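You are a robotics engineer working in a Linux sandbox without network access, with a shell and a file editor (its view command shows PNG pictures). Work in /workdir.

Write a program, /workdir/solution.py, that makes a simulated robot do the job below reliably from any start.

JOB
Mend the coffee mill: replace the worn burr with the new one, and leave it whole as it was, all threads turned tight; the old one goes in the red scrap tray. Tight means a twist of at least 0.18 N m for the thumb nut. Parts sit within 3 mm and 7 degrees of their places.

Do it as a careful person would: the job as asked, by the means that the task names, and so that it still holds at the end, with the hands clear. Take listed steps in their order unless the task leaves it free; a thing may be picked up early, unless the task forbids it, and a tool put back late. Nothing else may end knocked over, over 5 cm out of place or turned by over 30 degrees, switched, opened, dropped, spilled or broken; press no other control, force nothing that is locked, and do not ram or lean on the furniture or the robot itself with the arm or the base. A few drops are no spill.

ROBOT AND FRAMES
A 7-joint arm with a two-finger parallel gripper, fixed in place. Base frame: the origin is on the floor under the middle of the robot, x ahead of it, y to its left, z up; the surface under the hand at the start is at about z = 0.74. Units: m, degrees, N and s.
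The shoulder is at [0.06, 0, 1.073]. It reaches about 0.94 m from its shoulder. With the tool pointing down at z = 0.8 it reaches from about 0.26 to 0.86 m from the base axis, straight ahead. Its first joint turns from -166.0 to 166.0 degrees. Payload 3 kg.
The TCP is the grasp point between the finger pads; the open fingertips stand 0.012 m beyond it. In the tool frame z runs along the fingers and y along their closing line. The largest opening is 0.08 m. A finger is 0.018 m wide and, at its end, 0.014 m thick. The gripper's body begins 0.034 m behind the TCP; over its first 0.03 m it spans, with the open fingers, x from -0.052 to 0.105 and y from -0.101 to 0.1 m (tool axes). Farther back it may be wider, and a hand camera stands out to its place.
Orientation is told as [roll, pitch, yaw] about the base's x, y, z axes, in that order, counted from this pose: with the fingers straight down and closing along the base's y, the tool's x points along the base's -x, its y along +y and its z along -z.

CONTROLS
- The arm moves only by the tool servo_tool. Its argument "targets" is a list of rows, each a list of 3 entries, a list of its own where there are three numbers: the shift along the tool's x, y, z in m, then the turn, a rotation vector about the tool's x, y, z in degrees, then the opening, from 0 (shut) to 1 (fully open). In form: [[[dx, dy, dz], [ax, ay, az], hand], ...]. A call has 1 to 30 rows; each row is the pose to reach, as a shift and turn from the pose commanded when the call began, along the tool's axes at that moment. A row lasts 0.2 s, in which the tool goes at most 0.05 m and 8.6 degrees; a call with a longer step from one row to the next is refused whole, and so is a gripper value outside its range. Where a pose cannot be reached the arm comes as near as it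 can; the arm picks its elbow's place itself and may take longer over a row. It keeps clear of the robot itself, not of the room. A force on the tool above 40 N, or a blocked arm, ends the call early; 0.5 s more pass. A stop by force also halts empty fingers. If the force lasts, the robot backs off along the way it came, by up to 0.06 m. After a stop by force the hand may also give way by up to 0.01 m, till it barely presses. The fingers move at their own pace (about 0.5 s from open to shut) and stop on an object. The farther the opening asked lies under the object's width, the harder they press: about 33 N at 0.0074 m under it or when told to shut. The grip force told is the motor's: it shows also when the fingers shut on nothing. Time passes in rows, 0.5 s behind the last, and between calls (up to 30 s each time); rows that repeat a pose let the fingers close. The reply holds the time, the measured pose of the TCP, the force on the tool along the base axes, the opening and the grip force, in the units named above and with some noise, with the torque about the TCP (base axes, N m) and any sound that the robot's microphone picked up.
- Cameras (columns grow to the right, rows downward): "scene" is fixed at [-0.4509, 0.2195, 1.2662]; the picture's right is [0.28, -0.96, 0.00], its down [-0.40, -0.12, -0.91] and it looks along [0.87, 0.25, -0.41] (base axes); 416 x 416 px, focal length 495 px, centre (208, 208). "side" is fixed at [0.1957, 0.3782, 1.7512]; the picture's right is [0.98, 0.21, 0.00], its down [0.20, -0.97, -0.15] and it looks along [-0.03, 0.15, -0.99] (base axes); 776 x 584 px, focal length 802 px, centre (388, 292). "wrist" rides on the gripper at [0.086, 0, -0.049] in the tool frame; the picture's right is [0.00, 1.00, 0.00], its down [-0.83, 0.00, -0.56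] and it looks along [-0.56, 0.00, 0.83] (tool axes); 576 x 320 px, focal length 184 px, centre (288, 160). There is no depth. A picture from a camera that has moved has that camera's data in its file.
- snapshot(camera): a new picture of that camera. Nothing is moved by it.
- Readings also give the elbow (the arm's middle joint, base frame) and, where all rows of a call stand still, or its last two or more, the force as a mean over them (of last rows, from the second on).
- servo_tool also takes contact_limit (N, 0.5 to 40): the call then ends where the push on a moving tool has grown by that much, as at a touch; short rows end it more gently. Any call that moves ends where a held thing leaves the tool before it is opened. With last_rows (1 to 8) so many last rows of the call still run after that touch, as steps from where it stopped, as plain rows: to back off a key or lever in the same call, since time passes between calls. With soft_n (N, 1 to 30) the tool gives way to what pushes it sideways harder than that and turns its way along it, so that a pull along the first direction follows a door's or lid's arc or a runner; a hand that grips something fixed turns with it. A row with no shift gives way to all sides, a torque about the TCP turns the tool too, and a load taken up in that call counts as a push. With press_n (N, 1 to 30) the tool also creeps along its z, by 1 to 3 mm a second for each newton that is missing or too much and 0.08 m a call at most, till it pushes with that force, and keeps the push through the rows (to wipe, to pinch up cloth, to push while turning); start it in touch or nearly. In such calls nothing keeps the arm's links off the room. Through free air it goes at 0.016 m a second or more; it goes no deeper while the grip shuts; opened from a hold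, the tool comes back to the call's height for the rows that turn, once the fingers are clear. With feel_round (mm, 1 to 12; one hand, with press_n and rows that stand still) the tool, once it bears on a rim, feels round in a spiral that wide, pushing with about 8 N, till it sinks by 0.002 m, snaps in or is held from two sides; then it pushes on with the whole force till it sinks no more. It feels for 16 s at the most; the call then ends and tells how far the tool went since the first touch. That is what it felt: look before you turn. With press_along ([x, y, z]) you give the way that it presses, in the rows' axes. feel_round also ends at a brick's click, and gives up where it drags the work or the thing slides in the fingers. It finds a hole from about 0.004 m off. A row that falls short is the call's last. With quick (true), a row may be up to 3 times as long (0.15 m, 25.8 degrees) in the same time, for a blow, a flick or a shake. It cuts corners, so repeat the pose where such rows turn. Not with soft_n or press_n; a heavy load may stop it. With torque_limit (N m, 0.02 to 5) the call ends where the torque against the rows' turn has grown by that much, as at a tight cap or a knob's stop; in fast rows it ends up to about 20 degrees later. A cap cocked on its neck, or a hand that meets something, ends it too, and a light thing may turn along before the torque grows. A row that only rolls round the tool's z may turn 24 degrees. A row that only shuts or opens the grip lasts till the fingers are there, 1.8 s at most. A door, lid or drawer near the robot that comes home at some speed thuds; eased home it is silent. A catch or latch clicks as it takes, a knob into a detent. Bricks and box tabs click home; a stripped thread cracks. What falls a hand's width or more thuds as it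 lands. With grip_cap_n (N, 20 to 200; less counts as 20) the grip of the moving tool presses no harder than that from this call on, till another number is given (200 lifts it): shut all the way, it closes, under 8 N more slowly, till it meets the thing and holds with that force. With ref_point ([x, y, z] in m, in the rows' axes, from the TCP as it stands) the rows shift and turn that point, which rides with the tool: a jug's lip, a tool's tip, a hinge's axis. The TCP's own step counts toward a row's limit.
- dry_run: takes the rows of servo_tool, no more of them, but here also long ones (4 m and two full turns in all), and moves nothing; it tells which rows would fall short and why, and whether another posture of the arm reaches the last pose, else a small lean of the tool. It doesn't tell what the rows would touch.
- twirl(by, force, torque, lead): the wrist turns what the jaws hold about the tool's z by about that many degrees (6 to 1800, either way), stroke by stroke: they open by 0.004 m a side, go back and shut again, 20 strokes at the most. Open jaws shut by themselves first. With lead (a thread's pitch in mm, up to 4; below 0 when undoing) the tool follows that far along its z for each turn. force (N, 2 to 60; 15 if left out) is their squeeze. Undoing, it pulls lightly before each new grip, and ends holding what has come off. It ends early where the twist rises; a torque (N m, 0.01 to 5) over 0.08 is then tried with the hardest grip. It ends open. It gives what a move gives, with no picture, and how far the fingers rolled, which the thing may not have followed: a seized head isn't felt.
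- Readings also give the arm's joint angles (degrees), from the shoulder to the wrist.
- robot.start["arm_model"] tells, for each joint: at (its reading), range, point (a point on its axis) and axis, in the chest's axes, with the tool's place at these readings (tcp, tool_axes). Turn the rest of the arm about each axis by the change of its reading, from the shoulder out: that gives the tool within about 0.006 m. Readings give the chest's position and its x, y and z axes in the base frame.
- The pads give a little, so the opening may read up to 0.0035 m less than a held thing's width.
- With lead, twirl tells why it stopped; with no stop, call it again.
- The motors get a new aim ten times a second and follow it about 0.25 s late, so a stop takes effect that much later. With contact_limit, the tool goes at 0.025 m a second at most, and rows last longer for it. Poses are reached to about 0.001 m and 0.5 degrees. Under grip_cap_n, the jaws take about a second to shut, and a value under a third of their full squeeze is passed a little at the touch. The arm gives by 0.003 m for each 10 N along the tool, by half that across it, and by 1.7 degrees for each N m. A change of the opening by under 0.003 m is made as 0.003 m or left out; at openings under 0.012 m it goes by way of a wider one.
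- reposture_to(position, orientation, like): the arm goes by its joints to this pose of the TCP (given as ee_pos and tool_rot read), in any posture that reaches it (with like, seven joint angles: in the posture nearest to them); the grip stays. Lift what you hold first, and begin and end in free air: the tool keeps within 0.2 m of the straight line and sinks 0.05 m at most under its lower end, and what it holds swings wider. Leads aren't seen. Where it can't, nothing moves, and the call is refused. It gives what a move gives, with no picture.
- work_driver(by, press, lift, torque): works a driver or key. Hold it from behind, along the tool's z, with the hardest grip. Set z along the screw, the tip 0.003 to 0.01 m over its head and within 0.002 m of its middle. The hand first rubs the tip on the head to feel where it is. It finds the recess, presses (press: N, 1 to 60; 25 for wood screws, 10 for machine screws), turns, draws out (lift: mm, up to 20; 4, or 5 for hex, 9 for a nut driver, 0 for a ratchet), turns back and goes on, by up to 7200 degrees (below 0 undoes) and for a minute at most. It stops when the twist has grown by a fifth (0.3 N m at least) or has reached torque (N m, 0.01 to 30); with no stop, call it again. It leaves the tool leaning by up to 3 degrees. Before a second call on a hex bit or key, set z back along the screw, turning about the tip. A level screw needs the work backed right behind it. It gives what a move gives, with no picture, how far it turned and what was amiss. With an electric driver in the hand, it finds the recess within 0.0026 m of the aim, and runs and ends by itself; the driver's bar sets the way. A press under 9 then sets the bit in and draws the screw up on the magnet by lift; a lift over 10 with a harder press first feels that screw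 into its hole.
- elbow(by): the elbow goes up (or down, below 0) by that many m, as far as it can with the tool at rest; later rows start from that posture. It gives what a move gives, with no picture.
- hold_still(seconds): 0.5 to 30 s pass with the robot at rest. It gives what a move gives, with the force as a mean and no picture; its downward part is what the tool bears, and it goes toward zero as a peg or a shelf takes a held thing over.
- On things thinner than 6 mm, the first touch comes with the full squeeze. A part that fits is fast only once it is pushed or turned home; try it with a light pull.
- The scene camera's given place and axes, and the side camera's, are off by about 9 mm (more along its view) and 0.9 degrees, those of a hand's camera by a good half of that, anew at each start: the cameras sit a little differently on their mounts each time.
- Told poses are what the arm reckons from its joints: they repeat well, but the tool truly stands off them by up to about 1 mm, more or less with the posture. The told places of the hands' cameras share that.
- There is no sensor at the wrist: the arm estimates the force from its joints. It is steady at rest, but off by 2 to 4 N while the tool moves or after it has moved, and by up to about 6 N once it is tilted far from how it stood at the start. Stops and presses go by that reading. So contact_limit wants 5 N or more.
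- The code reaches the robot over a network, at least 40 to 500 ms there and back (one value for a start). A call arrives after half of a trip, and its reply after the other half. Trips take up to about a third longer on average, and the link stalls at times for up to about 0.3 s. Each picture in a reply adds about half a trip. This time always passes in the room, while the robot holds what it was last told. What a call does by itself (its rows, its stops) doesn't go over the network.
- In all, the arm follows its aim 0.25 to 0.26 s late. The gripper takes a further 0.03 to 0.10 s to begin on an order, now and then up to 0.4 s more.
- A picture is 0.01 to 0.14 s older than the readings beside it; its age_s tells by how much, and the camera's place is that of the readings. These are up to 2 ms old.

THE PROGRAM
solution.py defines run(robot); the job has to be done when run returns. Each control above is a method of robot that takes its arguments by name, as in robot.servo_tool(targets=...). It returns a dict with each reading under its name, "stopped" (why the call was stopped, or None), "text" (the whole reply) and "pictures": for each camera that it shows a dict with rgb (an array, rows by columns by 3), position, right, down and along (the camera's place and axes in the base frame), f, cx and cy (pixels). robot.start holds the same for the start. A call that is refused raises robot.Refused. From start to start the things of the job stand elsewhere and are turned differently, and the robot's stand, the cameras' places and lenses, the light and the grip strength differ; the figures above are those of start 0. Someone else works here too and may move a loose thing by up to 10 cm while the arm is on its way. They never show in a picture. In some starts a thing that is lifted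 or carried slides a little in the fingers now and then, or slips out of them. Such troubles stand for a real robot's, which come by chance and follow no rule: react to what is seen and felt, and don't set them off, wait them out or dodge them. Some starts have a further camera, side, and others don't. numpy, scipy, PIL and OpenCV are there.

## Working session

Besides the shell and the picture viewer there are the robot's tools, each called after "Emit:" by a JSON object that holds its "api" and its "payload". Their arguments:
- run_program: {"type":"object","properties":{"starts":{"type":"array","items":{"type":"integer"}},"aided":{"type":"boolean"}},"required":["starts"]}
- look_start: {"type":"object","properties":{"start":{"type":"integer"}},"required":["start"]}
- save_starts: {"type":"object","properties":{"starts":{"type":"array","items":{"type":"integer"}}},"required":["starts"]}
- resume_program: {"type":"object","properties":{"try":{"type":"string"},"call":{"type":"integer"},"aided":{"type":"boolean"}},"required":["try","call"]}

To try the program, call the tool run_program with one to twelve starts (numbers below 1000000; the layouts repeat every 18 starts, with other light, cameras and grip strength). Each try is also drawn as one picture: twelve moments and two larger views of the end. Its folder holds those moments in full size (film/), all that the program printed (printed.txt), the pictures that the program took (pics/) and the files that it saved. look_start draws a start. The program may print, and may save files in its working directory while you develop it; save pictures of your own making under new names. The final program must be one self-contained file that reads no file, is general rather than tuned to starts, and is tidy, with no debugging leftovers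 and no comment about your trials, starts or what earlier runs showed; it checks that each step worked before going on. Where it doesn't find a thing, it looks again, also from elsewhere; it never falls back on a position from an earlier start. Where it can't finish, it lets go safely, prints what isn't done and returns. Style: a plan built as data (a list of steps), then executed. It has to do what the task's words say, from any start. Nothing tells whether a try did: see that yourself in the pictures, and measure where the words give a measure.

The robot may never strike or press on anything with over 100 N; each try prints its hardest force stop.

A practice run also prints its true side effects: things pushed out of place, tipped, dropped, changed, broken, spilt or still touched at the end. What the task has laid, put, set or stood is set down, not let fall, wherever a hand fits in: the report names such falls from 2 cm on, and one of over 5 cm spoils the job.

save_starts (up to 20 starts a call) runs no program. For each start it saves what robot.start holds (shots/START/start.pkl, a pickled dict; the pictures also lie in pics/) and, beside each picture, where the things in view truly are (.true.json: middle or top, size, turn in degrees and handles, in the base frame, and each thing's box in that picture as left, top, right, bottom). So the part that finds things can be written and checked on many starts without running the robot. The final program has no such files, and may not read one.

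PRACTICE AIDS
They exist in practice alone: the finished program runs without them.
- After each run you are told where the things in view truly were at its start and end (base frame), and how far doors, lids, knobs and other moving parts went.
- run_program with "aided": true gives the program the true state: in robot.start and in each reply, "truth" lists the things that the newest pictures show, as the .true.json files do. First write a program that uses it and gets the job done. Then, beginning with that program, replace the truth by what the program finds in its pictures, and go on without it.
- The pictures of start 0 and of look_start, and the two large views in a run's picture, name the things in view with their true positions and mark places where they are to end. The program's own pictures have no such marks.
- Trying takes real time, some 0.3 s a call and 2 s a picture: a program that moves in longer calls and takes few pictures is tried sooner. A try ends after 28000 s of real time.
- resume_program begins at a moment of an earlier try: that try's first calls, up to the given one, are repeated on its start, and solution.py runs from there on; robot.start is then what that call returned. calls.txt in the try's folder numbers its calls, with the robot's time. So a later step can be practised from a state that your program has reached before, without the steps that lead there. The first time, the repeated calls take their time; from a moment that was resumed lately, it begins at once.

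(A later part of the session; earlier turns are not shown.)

```bash
cd /workdir; cat src/g_job.py
```

```text
# ----------------------------------------------------------------------------- the job

PLAY = 0.022            # how much wider than a part the fingers open
STROKE = 200            # roll of the wrist in one stroke on the nut
TIGHT = 0.26            # N m to be read on the nut, which leaves a margin over the 0.18 asked for
LEANS = np.arange(-27, 64, 3)


def standing_grasps(part, frame):
    """(Tool pose, cost) options for a part that stands upright."""
    options = []
    for turn, lean in grid(range(0, 360, 15), (0, -10, 10, -20, 20, -28, 28)):
        off_line = abs(np.sin(np.radians(turn))) * bool(part.symmetry)
        if off_line < 0.6:
            tool = tool_pose(frame[:3, 3] + UP * (part.grip + 0.00012 * abs(lean)), bearing(frame[:3, 0]) + turn, lean)
            options.append((tool, 0.0006 * abs(lean) + 0.03 * off_line))
    return options


def righting_grasps(part, frame):
    """Options for a part that lies anyhow; the nearer to upright the hand can then set it down, the cheaper."""
    axis, options = frame[:3, 2], []
    shifts = grid((-0.009, -0.006, -0.003, 0, 0.003, 0.006, 0.009), [0], (-0.009, -0.006, -0.003, 0))
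    for yaw, lean in grid(bearing(axis) + np.arange(0, 360, 15), LEANS):
        askew = abs(axis @ heading(yaw + 90))
        slant = np.degrees(np.arctan2(axis @ heading(yaw), axis[2]))
        tilt_left = np.abs(wrap(slant - lean + LEANS[LEANS < 50])).min()
        for rank, line in enumerate(part.centre_lines(frame) if askew < 0.3 else []):
            tool = tool_pose(line.mean(0), yaw, lean)
            for shift in shifts:
                x, _, z = np.abs(apply(inverse(tool), line) - shift).T
                between_pads = np.sum((x < 0.009) & (z < FINGERTIP))
                if between_pads >= 6:
                    options.append((tool @ pose(shift), 0.002 * tilt_left + 0.003 * max(0, 10 - between_pads)
                                    + 0.06 * askew + 0.0001 * abs(lean) + 0.3 * np.linalg.norm(shift) + 0.02 * rank))
    return options


class Job:
    """The steps of the plan.  Each may be begun again after a part has slipped."""

    def __init__(self, robot):
        self.arm = Arm(robot)
        self.bench = Bench(self.arm)
        self.sight = Sight(robot, self.bench)
        self.places = self.bench.places

    def survey(self):
        self.sight.survey()

    # Taking

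    def plan_grasp(self, part):
        """A stance at a part, the opening for it, and whether that hold also serves to put the part on."""
        bench, frame, opening = self.bench, self.places[part], part.width + PLAY
        options = standing_grasps(part, frame) if tilt_of(frame) < 1 else []
        if part.symmetry:
            to_seat = bench.seats[part] @ inverse(frame)
            options = [(tool, cost + there.cost) for tool, cost in options
                       if (there := bench.choose([(to_seat @ tool, 0)], opening))]
        if stance := bench.choose(options, opening):
            return stance, opening, True
        options = righting_grasps(part, frame)
        for opening in (opening, opening - 0.6 * PLAY):
            if stance := bench.choose(options, opening):
                return stance, opening, False
        raise Failed(f"the hand cannot get at the {part.name}")

    def reach_for(self, part, stance):
        """Brings the open fingers round a part; False if it turns out not to be where it was."""
        arm, before = self.arm, self.places[part]
        self.bench.go(raised(stance.tool, HOVER), stance.swing)
        if self.bench.on_spindle(part):
            if self.sight.see_on_spindle(part) is None:
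                self.bench.lose(part)
        elif tilt_of(before) < 1 and not self.sight.spot(part, [self.sight.look()], before[:3, 3], 0.12):
            self.bench.lose(part)
        if part not in self.places:
            return False
        now = self.places[part]
        change = now @ inverse(before) if part.symmetry else pose((now - before)[:3, 3])
        if apart(now, before) > 0.008 or abs(turn_of(change)[2]) > 10:
            return False
        grasp = change @ stance.tool
        arm.line(raised(grasp, HOVER - 0.015))
        if not arm.line(grasp, step=0.005, contact_limit=7) and arm.tool[2, 3] > grasp[2, 3] + 0.002:
            arm.line(raised(grasp, HOVER))
            self.bench.lose(part)
            return False
        return True

    def grip(self, part, force=200):
        """Shuts the fingers on a part; False if they do not read its width."""
        self.arm.set_fingers(0, grip_cap_n=force)
        return abs(self.arm.width - part.width) < 0.003

    def take_up(self, part):
        """Notes the gripped part as the load, squared up between the pads, and lifts it clear."""
        arm, bench = self.arm, self.bench
        clear = bench.height + SPINDLE_TOP + 0.02 - self.places[part][2, 3] if bench.on_spindle(part) else 0.04
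        hold = inverse(arm.tool) @ self.places.pop(part)
        waist = min((line.mean(0) for line in part.centre_lines(hold)), key=np.linalg.norm)
        square = np.degrees(np.cross(hold[:3, 2], hold[:3, 2] * (1, 0, 1)))
        bench.load, bench.hold, arm.holding = part, pose(waist * (1, 0, 1), square) @ pose(-waist) @ hold, True
        if not arm.line(raised(arm.aim, clear), step=0.008):
            raise Failed(f"the {part.name} sticks fast")

    def pick_up(self, part):
        """Makes one attempt at a part; an awkward hold only serves to stand it on the bare table."""
        stance, opening, serves = self.plan_grasp(part)
        self.arm.set_fingers(opening)
        if not self.reach_for(part, stance):
            return
        if not self.grip(part):
            self.let_go(opening)
            self.bench.lose(part)
            return
        self.take_up(part)
        if not serves:
            self.set_down(part)

    def take(self, part):
        """Gets a part into the hand the right way up."""
        for _ in range(14):
            if self.bench.load is part:
                return
            if part not in self.places:
                self.sight.hunt(part)
            elif part is NUT and self.bench.on_spindle(part):
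                self.unscrew()
            else:
                self.pick_up(part)
        raise Failed(f"the {part.name} could not be taken")

    # Laying down

    def let_go(self, opening):
        self.arm.set_fingers(opening)
        self.bench.load = None
        self.arm.line(raised(self.arm.aim, HOVER))

    def leave(self, part, place):
        self.places[part] = place
        self.let_go(part.width + PLAY)

    def carry(self, goals, above):
        """Brings the load over the best of some (pose, cost) goals, and gives that goal."""
        part, hold = self.bench.load, self.bench.hold
        stance = self.bench.choose([(goal @ inverse(hold), cost) for goal, cost in goals], part.width + PLAY)
        if not stance:
            raise Failed(f"the hand has no room to put the {part.name} down")
        self.bench.go(raised(stance.tool, above), stance.swing)
        return stance.tool @ hold

    def lower(self, goal, above):
        """Lines the load up over a goal and lowers it till it touches; tells how far short it stays."""
        self.arm.line(raised(goal, above) @ inverse(self.bench.hold), step=0.01)
        self.arm.line(raised(goal, -0.006) @ inverse(self.bench.hold), step=0.003, contact_limit=6)
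        return self.shortfall(goal)

    def shortfall(self, goal):
        return (self.arm.tool @ self.bench.hold)[2, 3] - goal[2, 3]

    def rests(self, part):
        """(Pose, cost) of the most upright ways in which the hand can bring its load down on a level top."""
        bench, rests = self.bench, []
        leaned = sorted((part.resting(tool_pose((0, 0, 0), 0, lean) @ bench.hold) for lean in LEANS), key=tilt_of)
        for rest in [np.eye(4)] + leaned:
            if bench.hand_cost(raised(rest, bench.height) @ inverse(bench.hold), part.width, -UP[None]) < np.inf:
                rests.append((rest, 0.002 * tilt_of(rest) + 0.03 * (tilt_of(rest) > 0)))
        return rests[:8]

    def parking_goals(self, part):
        """(Pose, cost) goals on bare table, well away from the other things."""
        bench, goals = self.bench, []
        spots, room = bench.bare[bench.room > 0.03], bench.room[bench.room > 0.03]
        gap = np.min([np.linalg.norm((spots - frame[:3, 3])[:, :2], axis=1) for frame in self.places.values()], 0)
        from_mill = np.linalg.norm(spots - self.places[MILL][:3, 3], axis=1)
        reach = np.linalg.norm((spots - self.arm.kinematics.shoulder)[:, :2], axis=1)
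        costs = (0.3 * np.maximum(0, 0.1 - room) + 0.2 * np.maximum(0, 0.12 - gap)
                 + 0.1 * np.abs(from_mill - 0.18) + np.maximum(0, reach - 0.73))
        costs[gap < 0.06] = np.inf
        cloud, rests = bench.cloud(), self.rests(part)
        for _ in range(16):
            best = costs.argmin()
            for yaw in range(0, 360, 15):
                turned = upright(spots[best], yaw)
                for rest, cost in rests:
                    points = apply(rest, part.shape.cloud)
                    far_end = apply(turned, apply(rest, part.patch.mean(0)) * (1, 1, 0))
                    if (np.linalg.norm(spots - far_end, axis=1).min() < 0.004
                            and clearance(turned, [(points.min(0), points.max(0))], cloud) > 0.03):
                        goals.append((turned @ rest, costs[best] + cost))
            costs[np.linalg.norm(spots - spots[best], axis=1) < 0.03] = np.inf
        return goals

    def set_down(self, part):
        """Sets the load down on a bare spot of the table, as near to upright as the hand can."""
        bench = self.bench
        for _ in range(4):
            goal = self.carry(self.parking_goals(part), 0.04)
            self.sight.see_hold()
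            if self.lower(goal, 0.012) < 0.008:
                self.leave(part, goal)
                if tilt_of(goal) > 0:
                    bench.lose(part)
                    self.sight.examine(part, goal[:3, 3], 0.025)
                return
            bench.room = np.where(np.linalg.norm(bench.bare - goal[:3, 3], axis=1) < 0.06, 0, bench.room)
            self.arm.line(raised(self.arm.aim, HOVER))
        raise Failed(f"there is no bare spot for the {part.name}")

    def park(self, part):
        self.take(part)
        self.set_down(part)

    def scrap(self, part):
        """Stands a part in the tray."""
        for _ in range(5):
            self.take(part)
            tray = self.places[TRAY]
            goal = self.carry([(tray @ upright((x, y, TRAY_FLOOR), yaw), 0.15 * np.hypot(x, 2 * y))
                               for x, y, yaw in grid((-0.022, 0, 0.022), (-0.01, 0, 0.01), range(0, 360, 15))], 0.05)
            if not self.sight.spot(TRAY, [self.sight.see_hold()], tray[:3, 3], 0.12):
                self.sight.hunt(TRAY)
            elif apart(self.places[TRAY], tray) < 0.008:
                if self.lower(goal, 0.03) < 0.012:
                    self.leave(part, goal)
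                    return
                self.arm.line(raised(self.arm.aim, HOVER))
        raise Failed(f"the {part.name} could not be stood in the tray")

    def put_on(self, part):
        """Slides a part onto the spindle: down to its seat or, for the nut, to the start of the thread."""
        arm, seat = self.arm, self.bench.seats[part]
        rest = raised(seat, THREAD_LENGTH if part is NUT else 0)
        tip = self.bench.height + SPINDLE_TOP - rest[2, 3]
        for radius in (0.004, 0.006, 0.008, 0.008, 0.008):
            self.take(part)
            goal = self.carry([(rest @ upright((0, 0, 0), yaw), 0) for yaw in range(0, 360, part.symmetry or 15)],
                              tip + 0.022)
            self.sight.see_hold()
            if self.lower(goal, tip + 0.008) > 0.0005:
                arm.feel_down(radius)
            if self.shortfall(goal) > min(tip / 2, 0.01):
                arm.line(raised(arm.aim, tip + 0.022 - self.shortfall(goal)), step=0.008)
                self.set_down(part)
                continue
            self.leave(part, goal)
            if self.sits(part, rest):
                return
        raise Failed(f"the {part.name} does not go onto the spindle")

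    def sits(self, part, place):
        """Sees whether a part is on the spindle at the height and turn of this place."""
        if self.sight.see_on_spindle(part) is None:
            self.bench.lose(part)
            return False
        miss = inverse(place) @ self.places[part]
        return abs(miss[2, 3]) < 0.004 and (not part.symmetry or abs(turn_of(miss)[2]) < 3.5)

    # The thread

    def start_stroke(self, sense):
        """Brings the open fingers round the nut, wound up for a stroke; tells how high the nut stands."""
        arm, middle = self.arm, self.arm.kinematics.roll_middle
        yaw = bearing(self.places[NUT][:3, 3] - arm.kinematics.shoulder) - middle - sense * STROKE / 2
        start = tool_pose(self.places[NUT][:3, 3] + UP * NUT.grip, yaw)
        arm.set_fingers(NUT.width + 0.015)
        if np.linalg.norm((arm.aim - start)[:3, 3]) < 0.005:
            arm.roll(arm.joints[6] - middle - sense * STROKE / 2)
        else:
            self.bench.go(raised(start, 0.04))
        arm.line(start, step=0.01)
        rise = self.sight.see_on_spindle(NUT)
        if rise is None:
            raise Failed("the thumb nut is not to be seen on the spindle")
        if abs(self.places[NUT][2, 3] + NUT.grip - start[2, 3]) > 0.001:
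            arm.line(at_height(start, self.places[NUT][2, 3] + NUT.grip))
        return rise

    def turn_nut(self, angle):
        rise = THREAD_PITCH * angle / 360
        self.arm.roll(angle, rise)
        self.places[NUT] = raised(self.places[NUT], rise)

    def unscrew(self):
        """Turns the nut till a light pull finds it free."""
        for _ in range(22):
            rise = self.start_stroke(1)
            if not self.grip(NUT):
                continue
            self.turn_nut(STROKE)
            if rise > THREAD_LENGTH - 0.001:
                gripped = self.arm.aim
                if self.arm.line(raised(gripped, 0.005), step=0.002, contact_limit=6):
                    self.places[NUT] = raised(self.places[NUT], 0.005)
                    self.take_up(NUT)
                    return
                self.arm.line(gripped)
        raise Failed("the thumb nut does not come off")

    def run_down(self):
        """Spins the nut with a light grip, which slips at its seat, till it sinks no more."""
        before = np.inf
        for _ in range(22):
            rise = self.start_stroke(-1)
            if rise < 0.0015 and rise > before - THREAD_PITCH / 4:
                return
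            if self.grip(NUT, force=20):
                self.turn_nut(-STROKE)
                before = rise
        raise Failed("the thumb nut does not go down its thread")

    def tighten(self):
        """Turns the nut in small steps with the hardest grip, till the twist has been read three times."""
        arm = self.arm
        for _ in range(4):
            self.start_stroke(-1)
            idle, readings = max(0, arm.twist), 0
            for _ in range(STROKE // 4 if self.grip(NUT) else 0):
                self.turn_nut(-4)
                readings += arm.twist - idle >= TIGHT
                if readings == 3:
                    self.let_go(NUT.width + PLAY)
                    return
        raise Failed("the thumb nut does not get tight")

    # The end

    def check_mill(self):
        self.sight.look_from(self.places[MILL][:3, 3], 0.22, 0)
        for part in (NUT, CRANK):
            if self.sight.see_on_spindle(part) is None:
                raise Failed(f"the {part.name} is not to be seen on the mill")
        if abs(turn_of(inverse(self.bench.seats[CRANK]) @ self.places[CRANK])[2]) > 7:
            raise Failed("the crank does not point the way it did")

    def check_scrap(self, part):
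        """Sees that the part is still in the tray, and puts it back if it is not."""
        sight, tray = self.sight, self.places[TRAY][:3, 3]
        view = sight.look_from(tray, 0.2, 0)
        if not sight.spot(TRAY, [view], tray, 0.12):
            sight.hunt(TRAY)
        if not sight.spot(part, [view], self.places[TRAY][:3, 3], 0.06):
            sight.hunt(part)
        if not self.bench.in_tray(apply(self.places[part], part.patch)).all():
            self.scrap(part)

    def withdraw(self):
        """Sets down whatever is held, and takes the open hand up and clear."""
        arm, part = self.arm, self.bench.load
        if part:
            try:
                self.set_down(part)
            except Failed:
                arm.line(at_height(arm.aim, self.bench.height), step=0.01, contact_limit=6)
        arm.set_fingers(max(arm.width, NUT.width) + PLAY / 2)
        arm.line(at_height(arm.aim, max(arm.aim[2, 3], self.bench.height + 0.3)))


PLAN = [
    ("look over the mill and its table", Job.survey),
    ("unscrew the thumb nut", Job.take, NUT),
    ("lay the thumb nut aside", Job.park, NUT),
    ("lay the crank aside", Job.park, CRANK),
    ("stand the worn burr in the scrap tray", Job.scrap, WORN_BURR),
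    ("put the new burr on", Job.put_on, NEW_BURR),
    ("put the crank on", Job.put_on, CRANK),
    ("put the thumb nut on", Job.put_on, NUT),
    ("run the thumb nut down", Job.run_down),
    ("tighten the thumb nut", Job.tighten),
    ("check the mill", Job.check_mill),
    ("check the scrap tray", Job.check_scrap, WORN_BURR),
]


def perform(job, action, arguments):
    """Does one step, and begins it again whenever the held part slips out."""
    for _ in range(6):
        try:
            return action(job, *arguments)
        except Slipped:
            print(f"The {job.bench.load.name} slipped out of the fingers.")
            job.bench.lose(job.bench.load)
    raise Failed("the part keeps slipping out")


def run(robot):
    job = Job(robot)
    for index, (_, action, *arguments) in enumerate(PLAN):
        try:
            perform(job, action, arguments)
        except (Failed, robot.Refused) as trouble:
            print(f"Stopped, as {trouble}. Not done: {'; '.join(step[0] for step in PLAN[index:])}.")
            break
    else:
        print("The mill has its new burr, and the worn one is in the scrap tray.")
    try:
        perform(job, Job.withdraw, ())
    except (Failed, robot.Refused) as trouble:
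        print(f"The hand is not clear, as {trouble}.")
```

```bash
cd /workdir; cat src/f_sight.py src/e_bench.py
```

```text
# ----------------------------------------------------------------------------- finding

SURE = 0.38     # likeness from which a thing counts as seen where it is expected


class Sight:
    """Finds things with the hand camera, and notes their places on the bench."""

    def __init__(self, robot, bench):
        self.robot, self.bench, self.arm, self.places = robot, bench, bench.arm, bench.places
        self.mount = np.eye(4)      # from the hand camera's told place to its true one

    def look(self):
        picture = self.robot.snapshot(camera="wrist")["pictures"]["wrist"]
        return View(picture, self.mount, self.arm.tool, self.arm.width)

    def look_from(self, spot, height, turn, back=0.0):
        """A view of the spot from about that height, with the hand turned from its middle and drawn back."""
        outward = bearing(spot - self.arm.kinematics.shoulder)
        yaw = outward - self.arm.kinematics.roll_middle + turn
        place = np.r_[spot[:2], self.bench.height + height] - back * heading(yaw)
        stance = self.bench.choose([(tool_pose(place + shift * heading(outward) + lift * UP, yaw), abs(shift) + lift)
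                                    for shift, lift in 0.03 * grid(range(-12, 13), range(7))], self.arm.width)
        if not stance:
            raise Failed("the arm finds no place to look from")
        self.bench.go(stance.tool, stance.swing)
        return self.look()

    def spot(self, thing, views, centre, radius):
        """Seeks a thing that stands on the table near a centre; notes its place if it is there."""
        centre = np.r_[centre[:2], self.bench.height]
        blur = {TRAY: 2, LEAFLET: 4, WHOLE_MILL: 1.5}.get(thing, 1)
        step = 1.6 * blur * min(view.pixel_size(centre) for view in views)
        spots = (self.bench.floor if isinstance(thing, Part) else disc)(centre, radius, step)
        found = resting_sightings(views, thing, spots, blur, self.bench.screens(thing))
        if not found or found[0][0] < SURE:
            return False
        self.places[thing] = found[0][1]
        return True

    def look_round(self, spot, height):
        """Views of a spot from up to three sides, as far as the arm gets there."""
        views = []
        for turn in sorted((-110, 0, 110), reverse=bool(self.arm.joints[6] < self.arm.kinematics.roll_middle)):
            with suppress(Failed):
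                views.append(self.look_from(spot, height, turn))
        return views

    def lying(self, part, views, centre, radius):
        """Sightings of a part that stands or lies on the table near a centre."""
        bench = self.bench
        spots = bench.floor(centre, radius, 1.6 * min(view.pixel_size(centre) for view in views))
        return best_first((score, frame) for tumble in (None, *part.tumbles)
                          for score, frame in resting_sightings(views, part, spots, 1, bench.screens(), tumble)
                          if bench.can_rest(part, frame))

    def examine(self, part, centre, radius):
        """Looks closely for a lost part that lies any way up; notes its place if it is there."""
        bench = self.bench
        views = self.look_round(centre, centre[2] - bench.height + 0.1)
        if len(views) < 2:
            return False
        found = self.lying(part, views, centre, radius + 0.03)
        if not found or found[0][0] < part.proof + 0.1:
            spots = ball(centre, radius, 0.0025)
            free = free_sightings(views, part, spots[spots[:, 2] > bench.height + 0.005], bench.screens())
            found = best_first(found + [(score - 0.03, frame) for score, frame in free if bench.can_rest(part, frame)])
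        if not found or found[0][0] < part.proof:
            return False
        frame = found[0][1]
        self.places[part] = upright(frame[:3, 3], bearing(frame[:3, 0])) if tilt_of(frame) < 8 else frame
        return True

    def scan(self, thing, spot):
        """Looks for a lost thing on the table round a spot; notes its place if it is there."""
        views = self.look_round(spot, 0.22)
        if not views or not isinstance(thing, Part):
            return bool(views) and self.spot(thing, views, spot, 0.2)
        examined = [-UP]
        for score, frame in self.lying(thing, views, spot, 0.2)[:4]:
            middle = thing.centre_lines(frame)[0].mean(0)
            if score > thing.proof - 0.1 and np.linalg.norm(np.array(examined) - middle, axis=1).min() > 0.02:
                examined.append(middle)
                if self.examine(thing, middle, 0.025):
                    return True
        return False

    def hunt(self, thing):
        """Looks for a thing where it last was, in the hopper, and from one place after another round the mill."""
        bench, mill = self.bench, self.places[MILL][:3, 3]
        bench.lose(thing)
        last = np.r_[bench.lost.get(thing, mill)[:2], bench.height]
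        spots = [last]
        for distance, count in ((0.15, 5), (0.33, 9)):
            ring = mill + distance * heading(bearing(last - mill) + np.arange(1, count + 1) * 360 / count)
            spots += [spot for spot in ring if np.linalg.norm(bench.bare - spot, axis=1).min() < 0.08]
        looks = [partial(self.scan, thing, spot) for spot in spots]
        if isinstance(thing, Part):
            looks.insert(int(np.linalg.norm(last - mill) > 0.06), partial(self.examine, thing, mill + 0.11 * UP, 0.06))
        if not any(look() for look in looks):
            raise Failed(f"the {thing.name} is nowhere to be seen")

    def see_hold(self):
        """Sees whether the held part has slid in the fingers; gives the view."""
        view, part, tool = self.look(), self.bench.load, self.arm.tool
        expected = tool @ self.bench.hold
        axes = tool @ pose(turn=(0, 30, 0))      # its z runs across the line of sight, where a slide shows
        slides = np.outer(np.arange(-0.012, 0.0121, 0.0007), axes[:3, 2])
        turns = [pose(turn=tool[:3, 1] * angle) @ pose(-tool[:3, 3]) @ expected for angle in range(-30, 31, 3)]
        frames = [fit([view], part.shape, frame, (0.0002, 0.0002, 0.002, 0.3, 4 if part is CRANK else 0.5, 0.3), axes)
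                  for frame in [expected] + search([view], part, tool[:3, 3] + slides, turns, 1.5)]
        scores = [view.likeness(part, frame) - handicap for frame, handicap in zip([expected] + frames, (0, 0.06, 0.15))]
        self.bench.hold = inverse(tool) @ ([expected] + frames)[np.argmax(scores)]
        return view

    def see_on_spindle(self, part):
        """Sees how far above its seat a part stands on the spindle; None if it is not there."""
        view, seat, screens = self.look(), self.bench.seats[part], self.bench.screens(part)
        spots = seat[:3, 3] + np.outer(np.arange(-0.003, SPINDLE_TOP - part.seat + 0.003, 0.0005), UP)
        turns = [upright((0, 0, 0), yaw) for yaw in range(0, part.symmetry or 1, 3)]
        spread = (0.0003, 0.0003, 0.002, *[3 * bool(part.symmetry)] * 3)
        for frame in search([view], part, spots, turns):
            frame = fit([view], part.shape, frame, spread, hidden_by=screens)
            if view.likeness(part, frame, screens) > 0.25:
                self.places[part] = upright((*seat[:2, 3], frame[2, 3]), bearing(frame[:3, 0]))
                return frame[2, 3] - seat[2, 3]
        return None

    def find_mill(self):
        """Finds the mill roughly, and gives the view from above that shows it."""
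        reach = disc(np.r_[self.arm.kinematics.shoulder[:2], self.bench.height], 0.92, 0.006)
        guesses = []
        for camera in ("side", "scene", "wrist"):
            if camera in self.robot.start["pictures"] and not any(score > 0.5 for score, _ in guesses):
                guesses += resting_sightings([View(self.robot.start["pictures"][camera])], WHOLE_MILL, reach, 2)
        spots = [frame[:3, 3] for _, frame in best_first(guesses)[:3]]
        for spot in spots + [0.6 * heading(angle) for angle in (0, 35, -35, 70, -70, 105, -105)]:
            for turn in (-45, 60):
                view = self.look_from(spot, 0.37, turn, back=0.06)
                if self.spot(WHOLE_MILL, [view], spot, 0.25):
                    return view
        raise Failed("the mill is nowhere to be seen")

    def feel_table_height(self, mill):
        """Touches the top of the nut with shut fingers."""
        self.arm.set_fingers(0)
        stack = NUT.seat + NUT.shape.cloud[:, 2].max() + FINGERTIP
        above = pose(mill[:3, 3] + UP * (stack + 0.012)) @ pose(turn=turn_of(self.arm.aim))
        self.arm.line(above)
        if self.arm.line(raised(above, -0.03), step=0.002, contact_limit=6):
            raise Failed("the fingers did not meet the top of the mill")
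        self.bench.height = self.arm.tool[2, 3] - stack - 0.0003
        self.arm.line(above)

    def survey(self):
        """Measures the mill and the hand camera's place, then finds the other things and the bare table."""
        bench, views = self.bench, [self.find_mill()]
        mill = self.places[WHOLE_MILL]
        for height, turn in ((0.25, -120), (0.25, 0), (0.25, 120), (0.2, 90), (0.2, 0), (0.2, -90)):
            views.append(self.look_from(mill[:3, 3], height, turn))
        mill = calibrate(views[1:], mill)
        self.feel_table_height(mill)
        mill = calibrate(views[1:], at_height(mill, bench.height))
        if likeness(views[1:], WHOLE_MILL, mill) < 0.5:
            raise Failed("the mill does not look as it should")
        self.mount = inverse(views[-1].told) @ views[-1].frame
        views[0].frame = views[0].told @ self.mount
        del self.places[WHOLE_MILL]
        self.places[MILL] = mill
        seats = bench.seats = {part: raised(mill, part.seat) for part in (NUT, CRANK, WORN_BURR, NEW_BURR)}
        cranks = resting_sightings(views[1:], CRANK, seats[CRANK][None, :3, 3], 1.5, [(NUT.shape, seats[NUT])])
        if not cranks or cranks[0][0] < SURE:
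            raise Failed("the crank is not to be seen on the mill")
        seats[CRANK] = upright(seats[CRANK][:3, 3], bearing(cranks[0][1][:3, 0]))
        self.places.update({part: seats[part] for part in (NUT, CRANK, WORN_BURR)})
        bench.bare, bench.room = bare_table(views, mill[:3, 3], bench.screens())
        self.spot(LEAFLET, views[:4], mill[:3, 3], 0.45)
        for thing in (TRAY, NEW_BURR):
            if not self.spot(thing, views[:4], mill[:3, 3], 0.33):
                self.hunt(thing)


# ------------------------------------------------------------------------------ moving

HOVER = 0.06
HAND_CORNERS = np.vstack([box_corners(*box) for box in HAND_BOXES])


@dataclass
class Stance:
    tool: np.ndarray
    swing: float
    cost: float


class Bench:
    """The things on the table as last seen, and the ways of the arm among them."""

    def __init__(self, arm):
        self.arm, self.kinematics = arm, arm.kinematics
        self.height = 0.74
        self.places = {}                  # each thing's pose
        self.lost = {}                    # for things without a known pose, the point where they last were
        self.seats = {}                   # each part's pose in the whole mill
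        self.bare = self.room = None      # spots of bare table, and the free radius round each
        self.load = self.hold = None      # the part in the hand, and its pose in the tool's frame

    def lose(self, thing):
        """Notes that a thing is no longer where it was."""
        if thing is self.load:
            self.lost[thing], self.load = self.arm.tool[:3, 3], None
        elif thing in self.places:
            self.lost[thing] = self.places.pop(thing)[:3, 3]

    def on_spindle(self, part):
        return part in self.places and apart(self.places[part], self.seats[part]) < 0.004

    def in_tray(self, points):
        if TRAY not in self.places:
            return np.zeros(len(points), bool)
        walls = TRAY.shape.solids[0]
        return box_distance(apply(inverse(self.places[TRAY]), points)[:, :2], walls.low[:2], walls.high[:2]) < 0

    def floor(self, centre, radius, step):
        """Spots on the table or in the tray round a centre."""
        spots = disc(np.r_[centre[:2], self.height], radius, step)
        return spots + np.outer(self.in_tray(spots), UP * TRAY_FLOOR)

    def cloud(self):
        return np.vstack([apply(frame, thing.shape.cloud) for thing, frame in self.places.items()] + [-UP])

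    def can_rest(self, part, frame):
        """Whether a lost part at this pose would touch something and sink into nothing."""
        points = apply(frame, part.shape.cloud)
        sunk = max(part.shape.depth(frame, self.cloud()), MILL.shape.depth(self.places[MILL], points),
                   self.height - points[:, 2].min())
        return -0.006 < sunk < 0.004

    def screens(self, without=None):
        """All that may hide something from the camera, as (shape, pose) pairs."""
        places = {**self.places, **({self.load: self.arm.tool @ self.hold} if self.load else {})}
        return [(thing.shape, frame) for thing, frame in places.items() if thing is not without]

    def hand_cost(self, tool, opening, cloud):
        """What the hand lacks of ample room at this pose and on its way down to it."""
        fingers = finger_boxes(opening)
        body = apply(tool, HAND_CORNERS)[:, 2].min() - self.height
        if body < 0.002 or apply(tool, box_corners(*fingers[0]))[:, 2].min() < self.height + 0.0007:
            return np.inf
        near = cloud[np.linalg.norm(cloud - tool[:3, 3], axis=1) < 0.11]
        tips = min(clearance(raised(tool, by), fingers, near) for by in (0, 0.02, 0.04))
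        for by in (0, HOVER, 2 * HOVER):
            if tips < 0.0007 or (body := min(body, clearance(raised(tool, by), HAND_BOXES, cloud))) < 0.002:
                return np.inf
        return max(0, 0.025 - body) + max(0, 0.008 - tips)

    def choose(self, options, opening):
        """Of (tool pose, cost) options the one that best suits hand and arm, or None."""
        cloud, best = self.cloud(), Stance(None, 0, np.inf)
        for tool, cost in sorted(options, key=lambda option: option[1]):
            if cost >= best.cost:
                break
            if np.linalg.norm(tool[:3, 3] - self.kinematics.shoulder) > REACH:
                continue
            cost += self.hand_cost(tool, opening, cloud)
            for swing in (0, -30, 30, -60, 60):
                if cost + 1e-4 * abs(swing) >= best.cost:
                    break
                postures = [self.kinematics.posture(raised(tool, by), swing) for by in (0, 2 * HOVER)]
                if any(joints is None for joints in postures):
                    continue
                room = min(self.kinematics.link_clearance(joints, cloud) for joints in postures)
                strain = max(0, abs(postures[0][6] - self.kinematics.roll_middle) - 100) + max(0, 55 - postures[0][3])
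                total = cost + 1e-4 * (abs(swing) + strain) + max(0, 0.035 - room)
                if room > 0.005 and total < best.cost:
                    best = Stance(tool, swing, total)
        return best if best.cost < np.inf else None

    def path_clearance(self, start, end):
        """The least room that arm, hand and load have between two postures."""
        cloud, boxes = self.cloud(), HAND_BOXES + finger_boxes(self.arm.width)
        if self.load:
            load = apply(self.hold, self.load.shape.cloud)
            boxes += ((load.min(0), load.max(0)),)
        least = np.inf
        for joints in np.linspace(start, end, int(np.abs(end - start).max() / 4) + 8):
            tool = self.kinematics.forward(joints)
            least = min(least, clearance(tool, boxes, cloud), self.kinematics.link_clearance(joints, cloud),
                        tool[2, 3] - self.height - 0.04)
        return least

    def go(self, target, swing=0.0):
        """Takes the tool to the target: up, across at the lowest height that is clear, and down."""
        arm, here, final = self.arm, self.arm.tool, self.kinematics.posture(target, swing)
        if final is None:
            raise Failed("the arm does not reach there")
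        if apart(here, target) < 0.015 and np.abs(final - arm.joints).max() < 15:
            arm.line(target)
            return
        most_room, way = 0.003, None
        for level in np.arange(max(here[2, 3], target[2, 3]) - 0.03 * bool(self.load), self.height + 0.5, 0.015):
            stops = [at_height(end, max(end[2, 3], level)) for end in (here, target)] + [target]
            postures = [self.kinematics.solve(stops[0], arm.joints), self.kinematics.posture(stops[1], swing), final]
            room = -np.inf if any(joints is None for joints in postures) else self.path_clearance(*postures[:2])
            if room > most_room:
                most_room, way = room, zip(stops, postures)
            if room > (0.012 if self.load else 0.018):
                break
        if not way:
            raise Failed("there is no clear way for the arm")
        for stop, joints in way:
            if np.abs(joints - arm.joints).max() > 1 and not arm.swing(stop, joints):
                raise Failed("the arm met something on its way")
```

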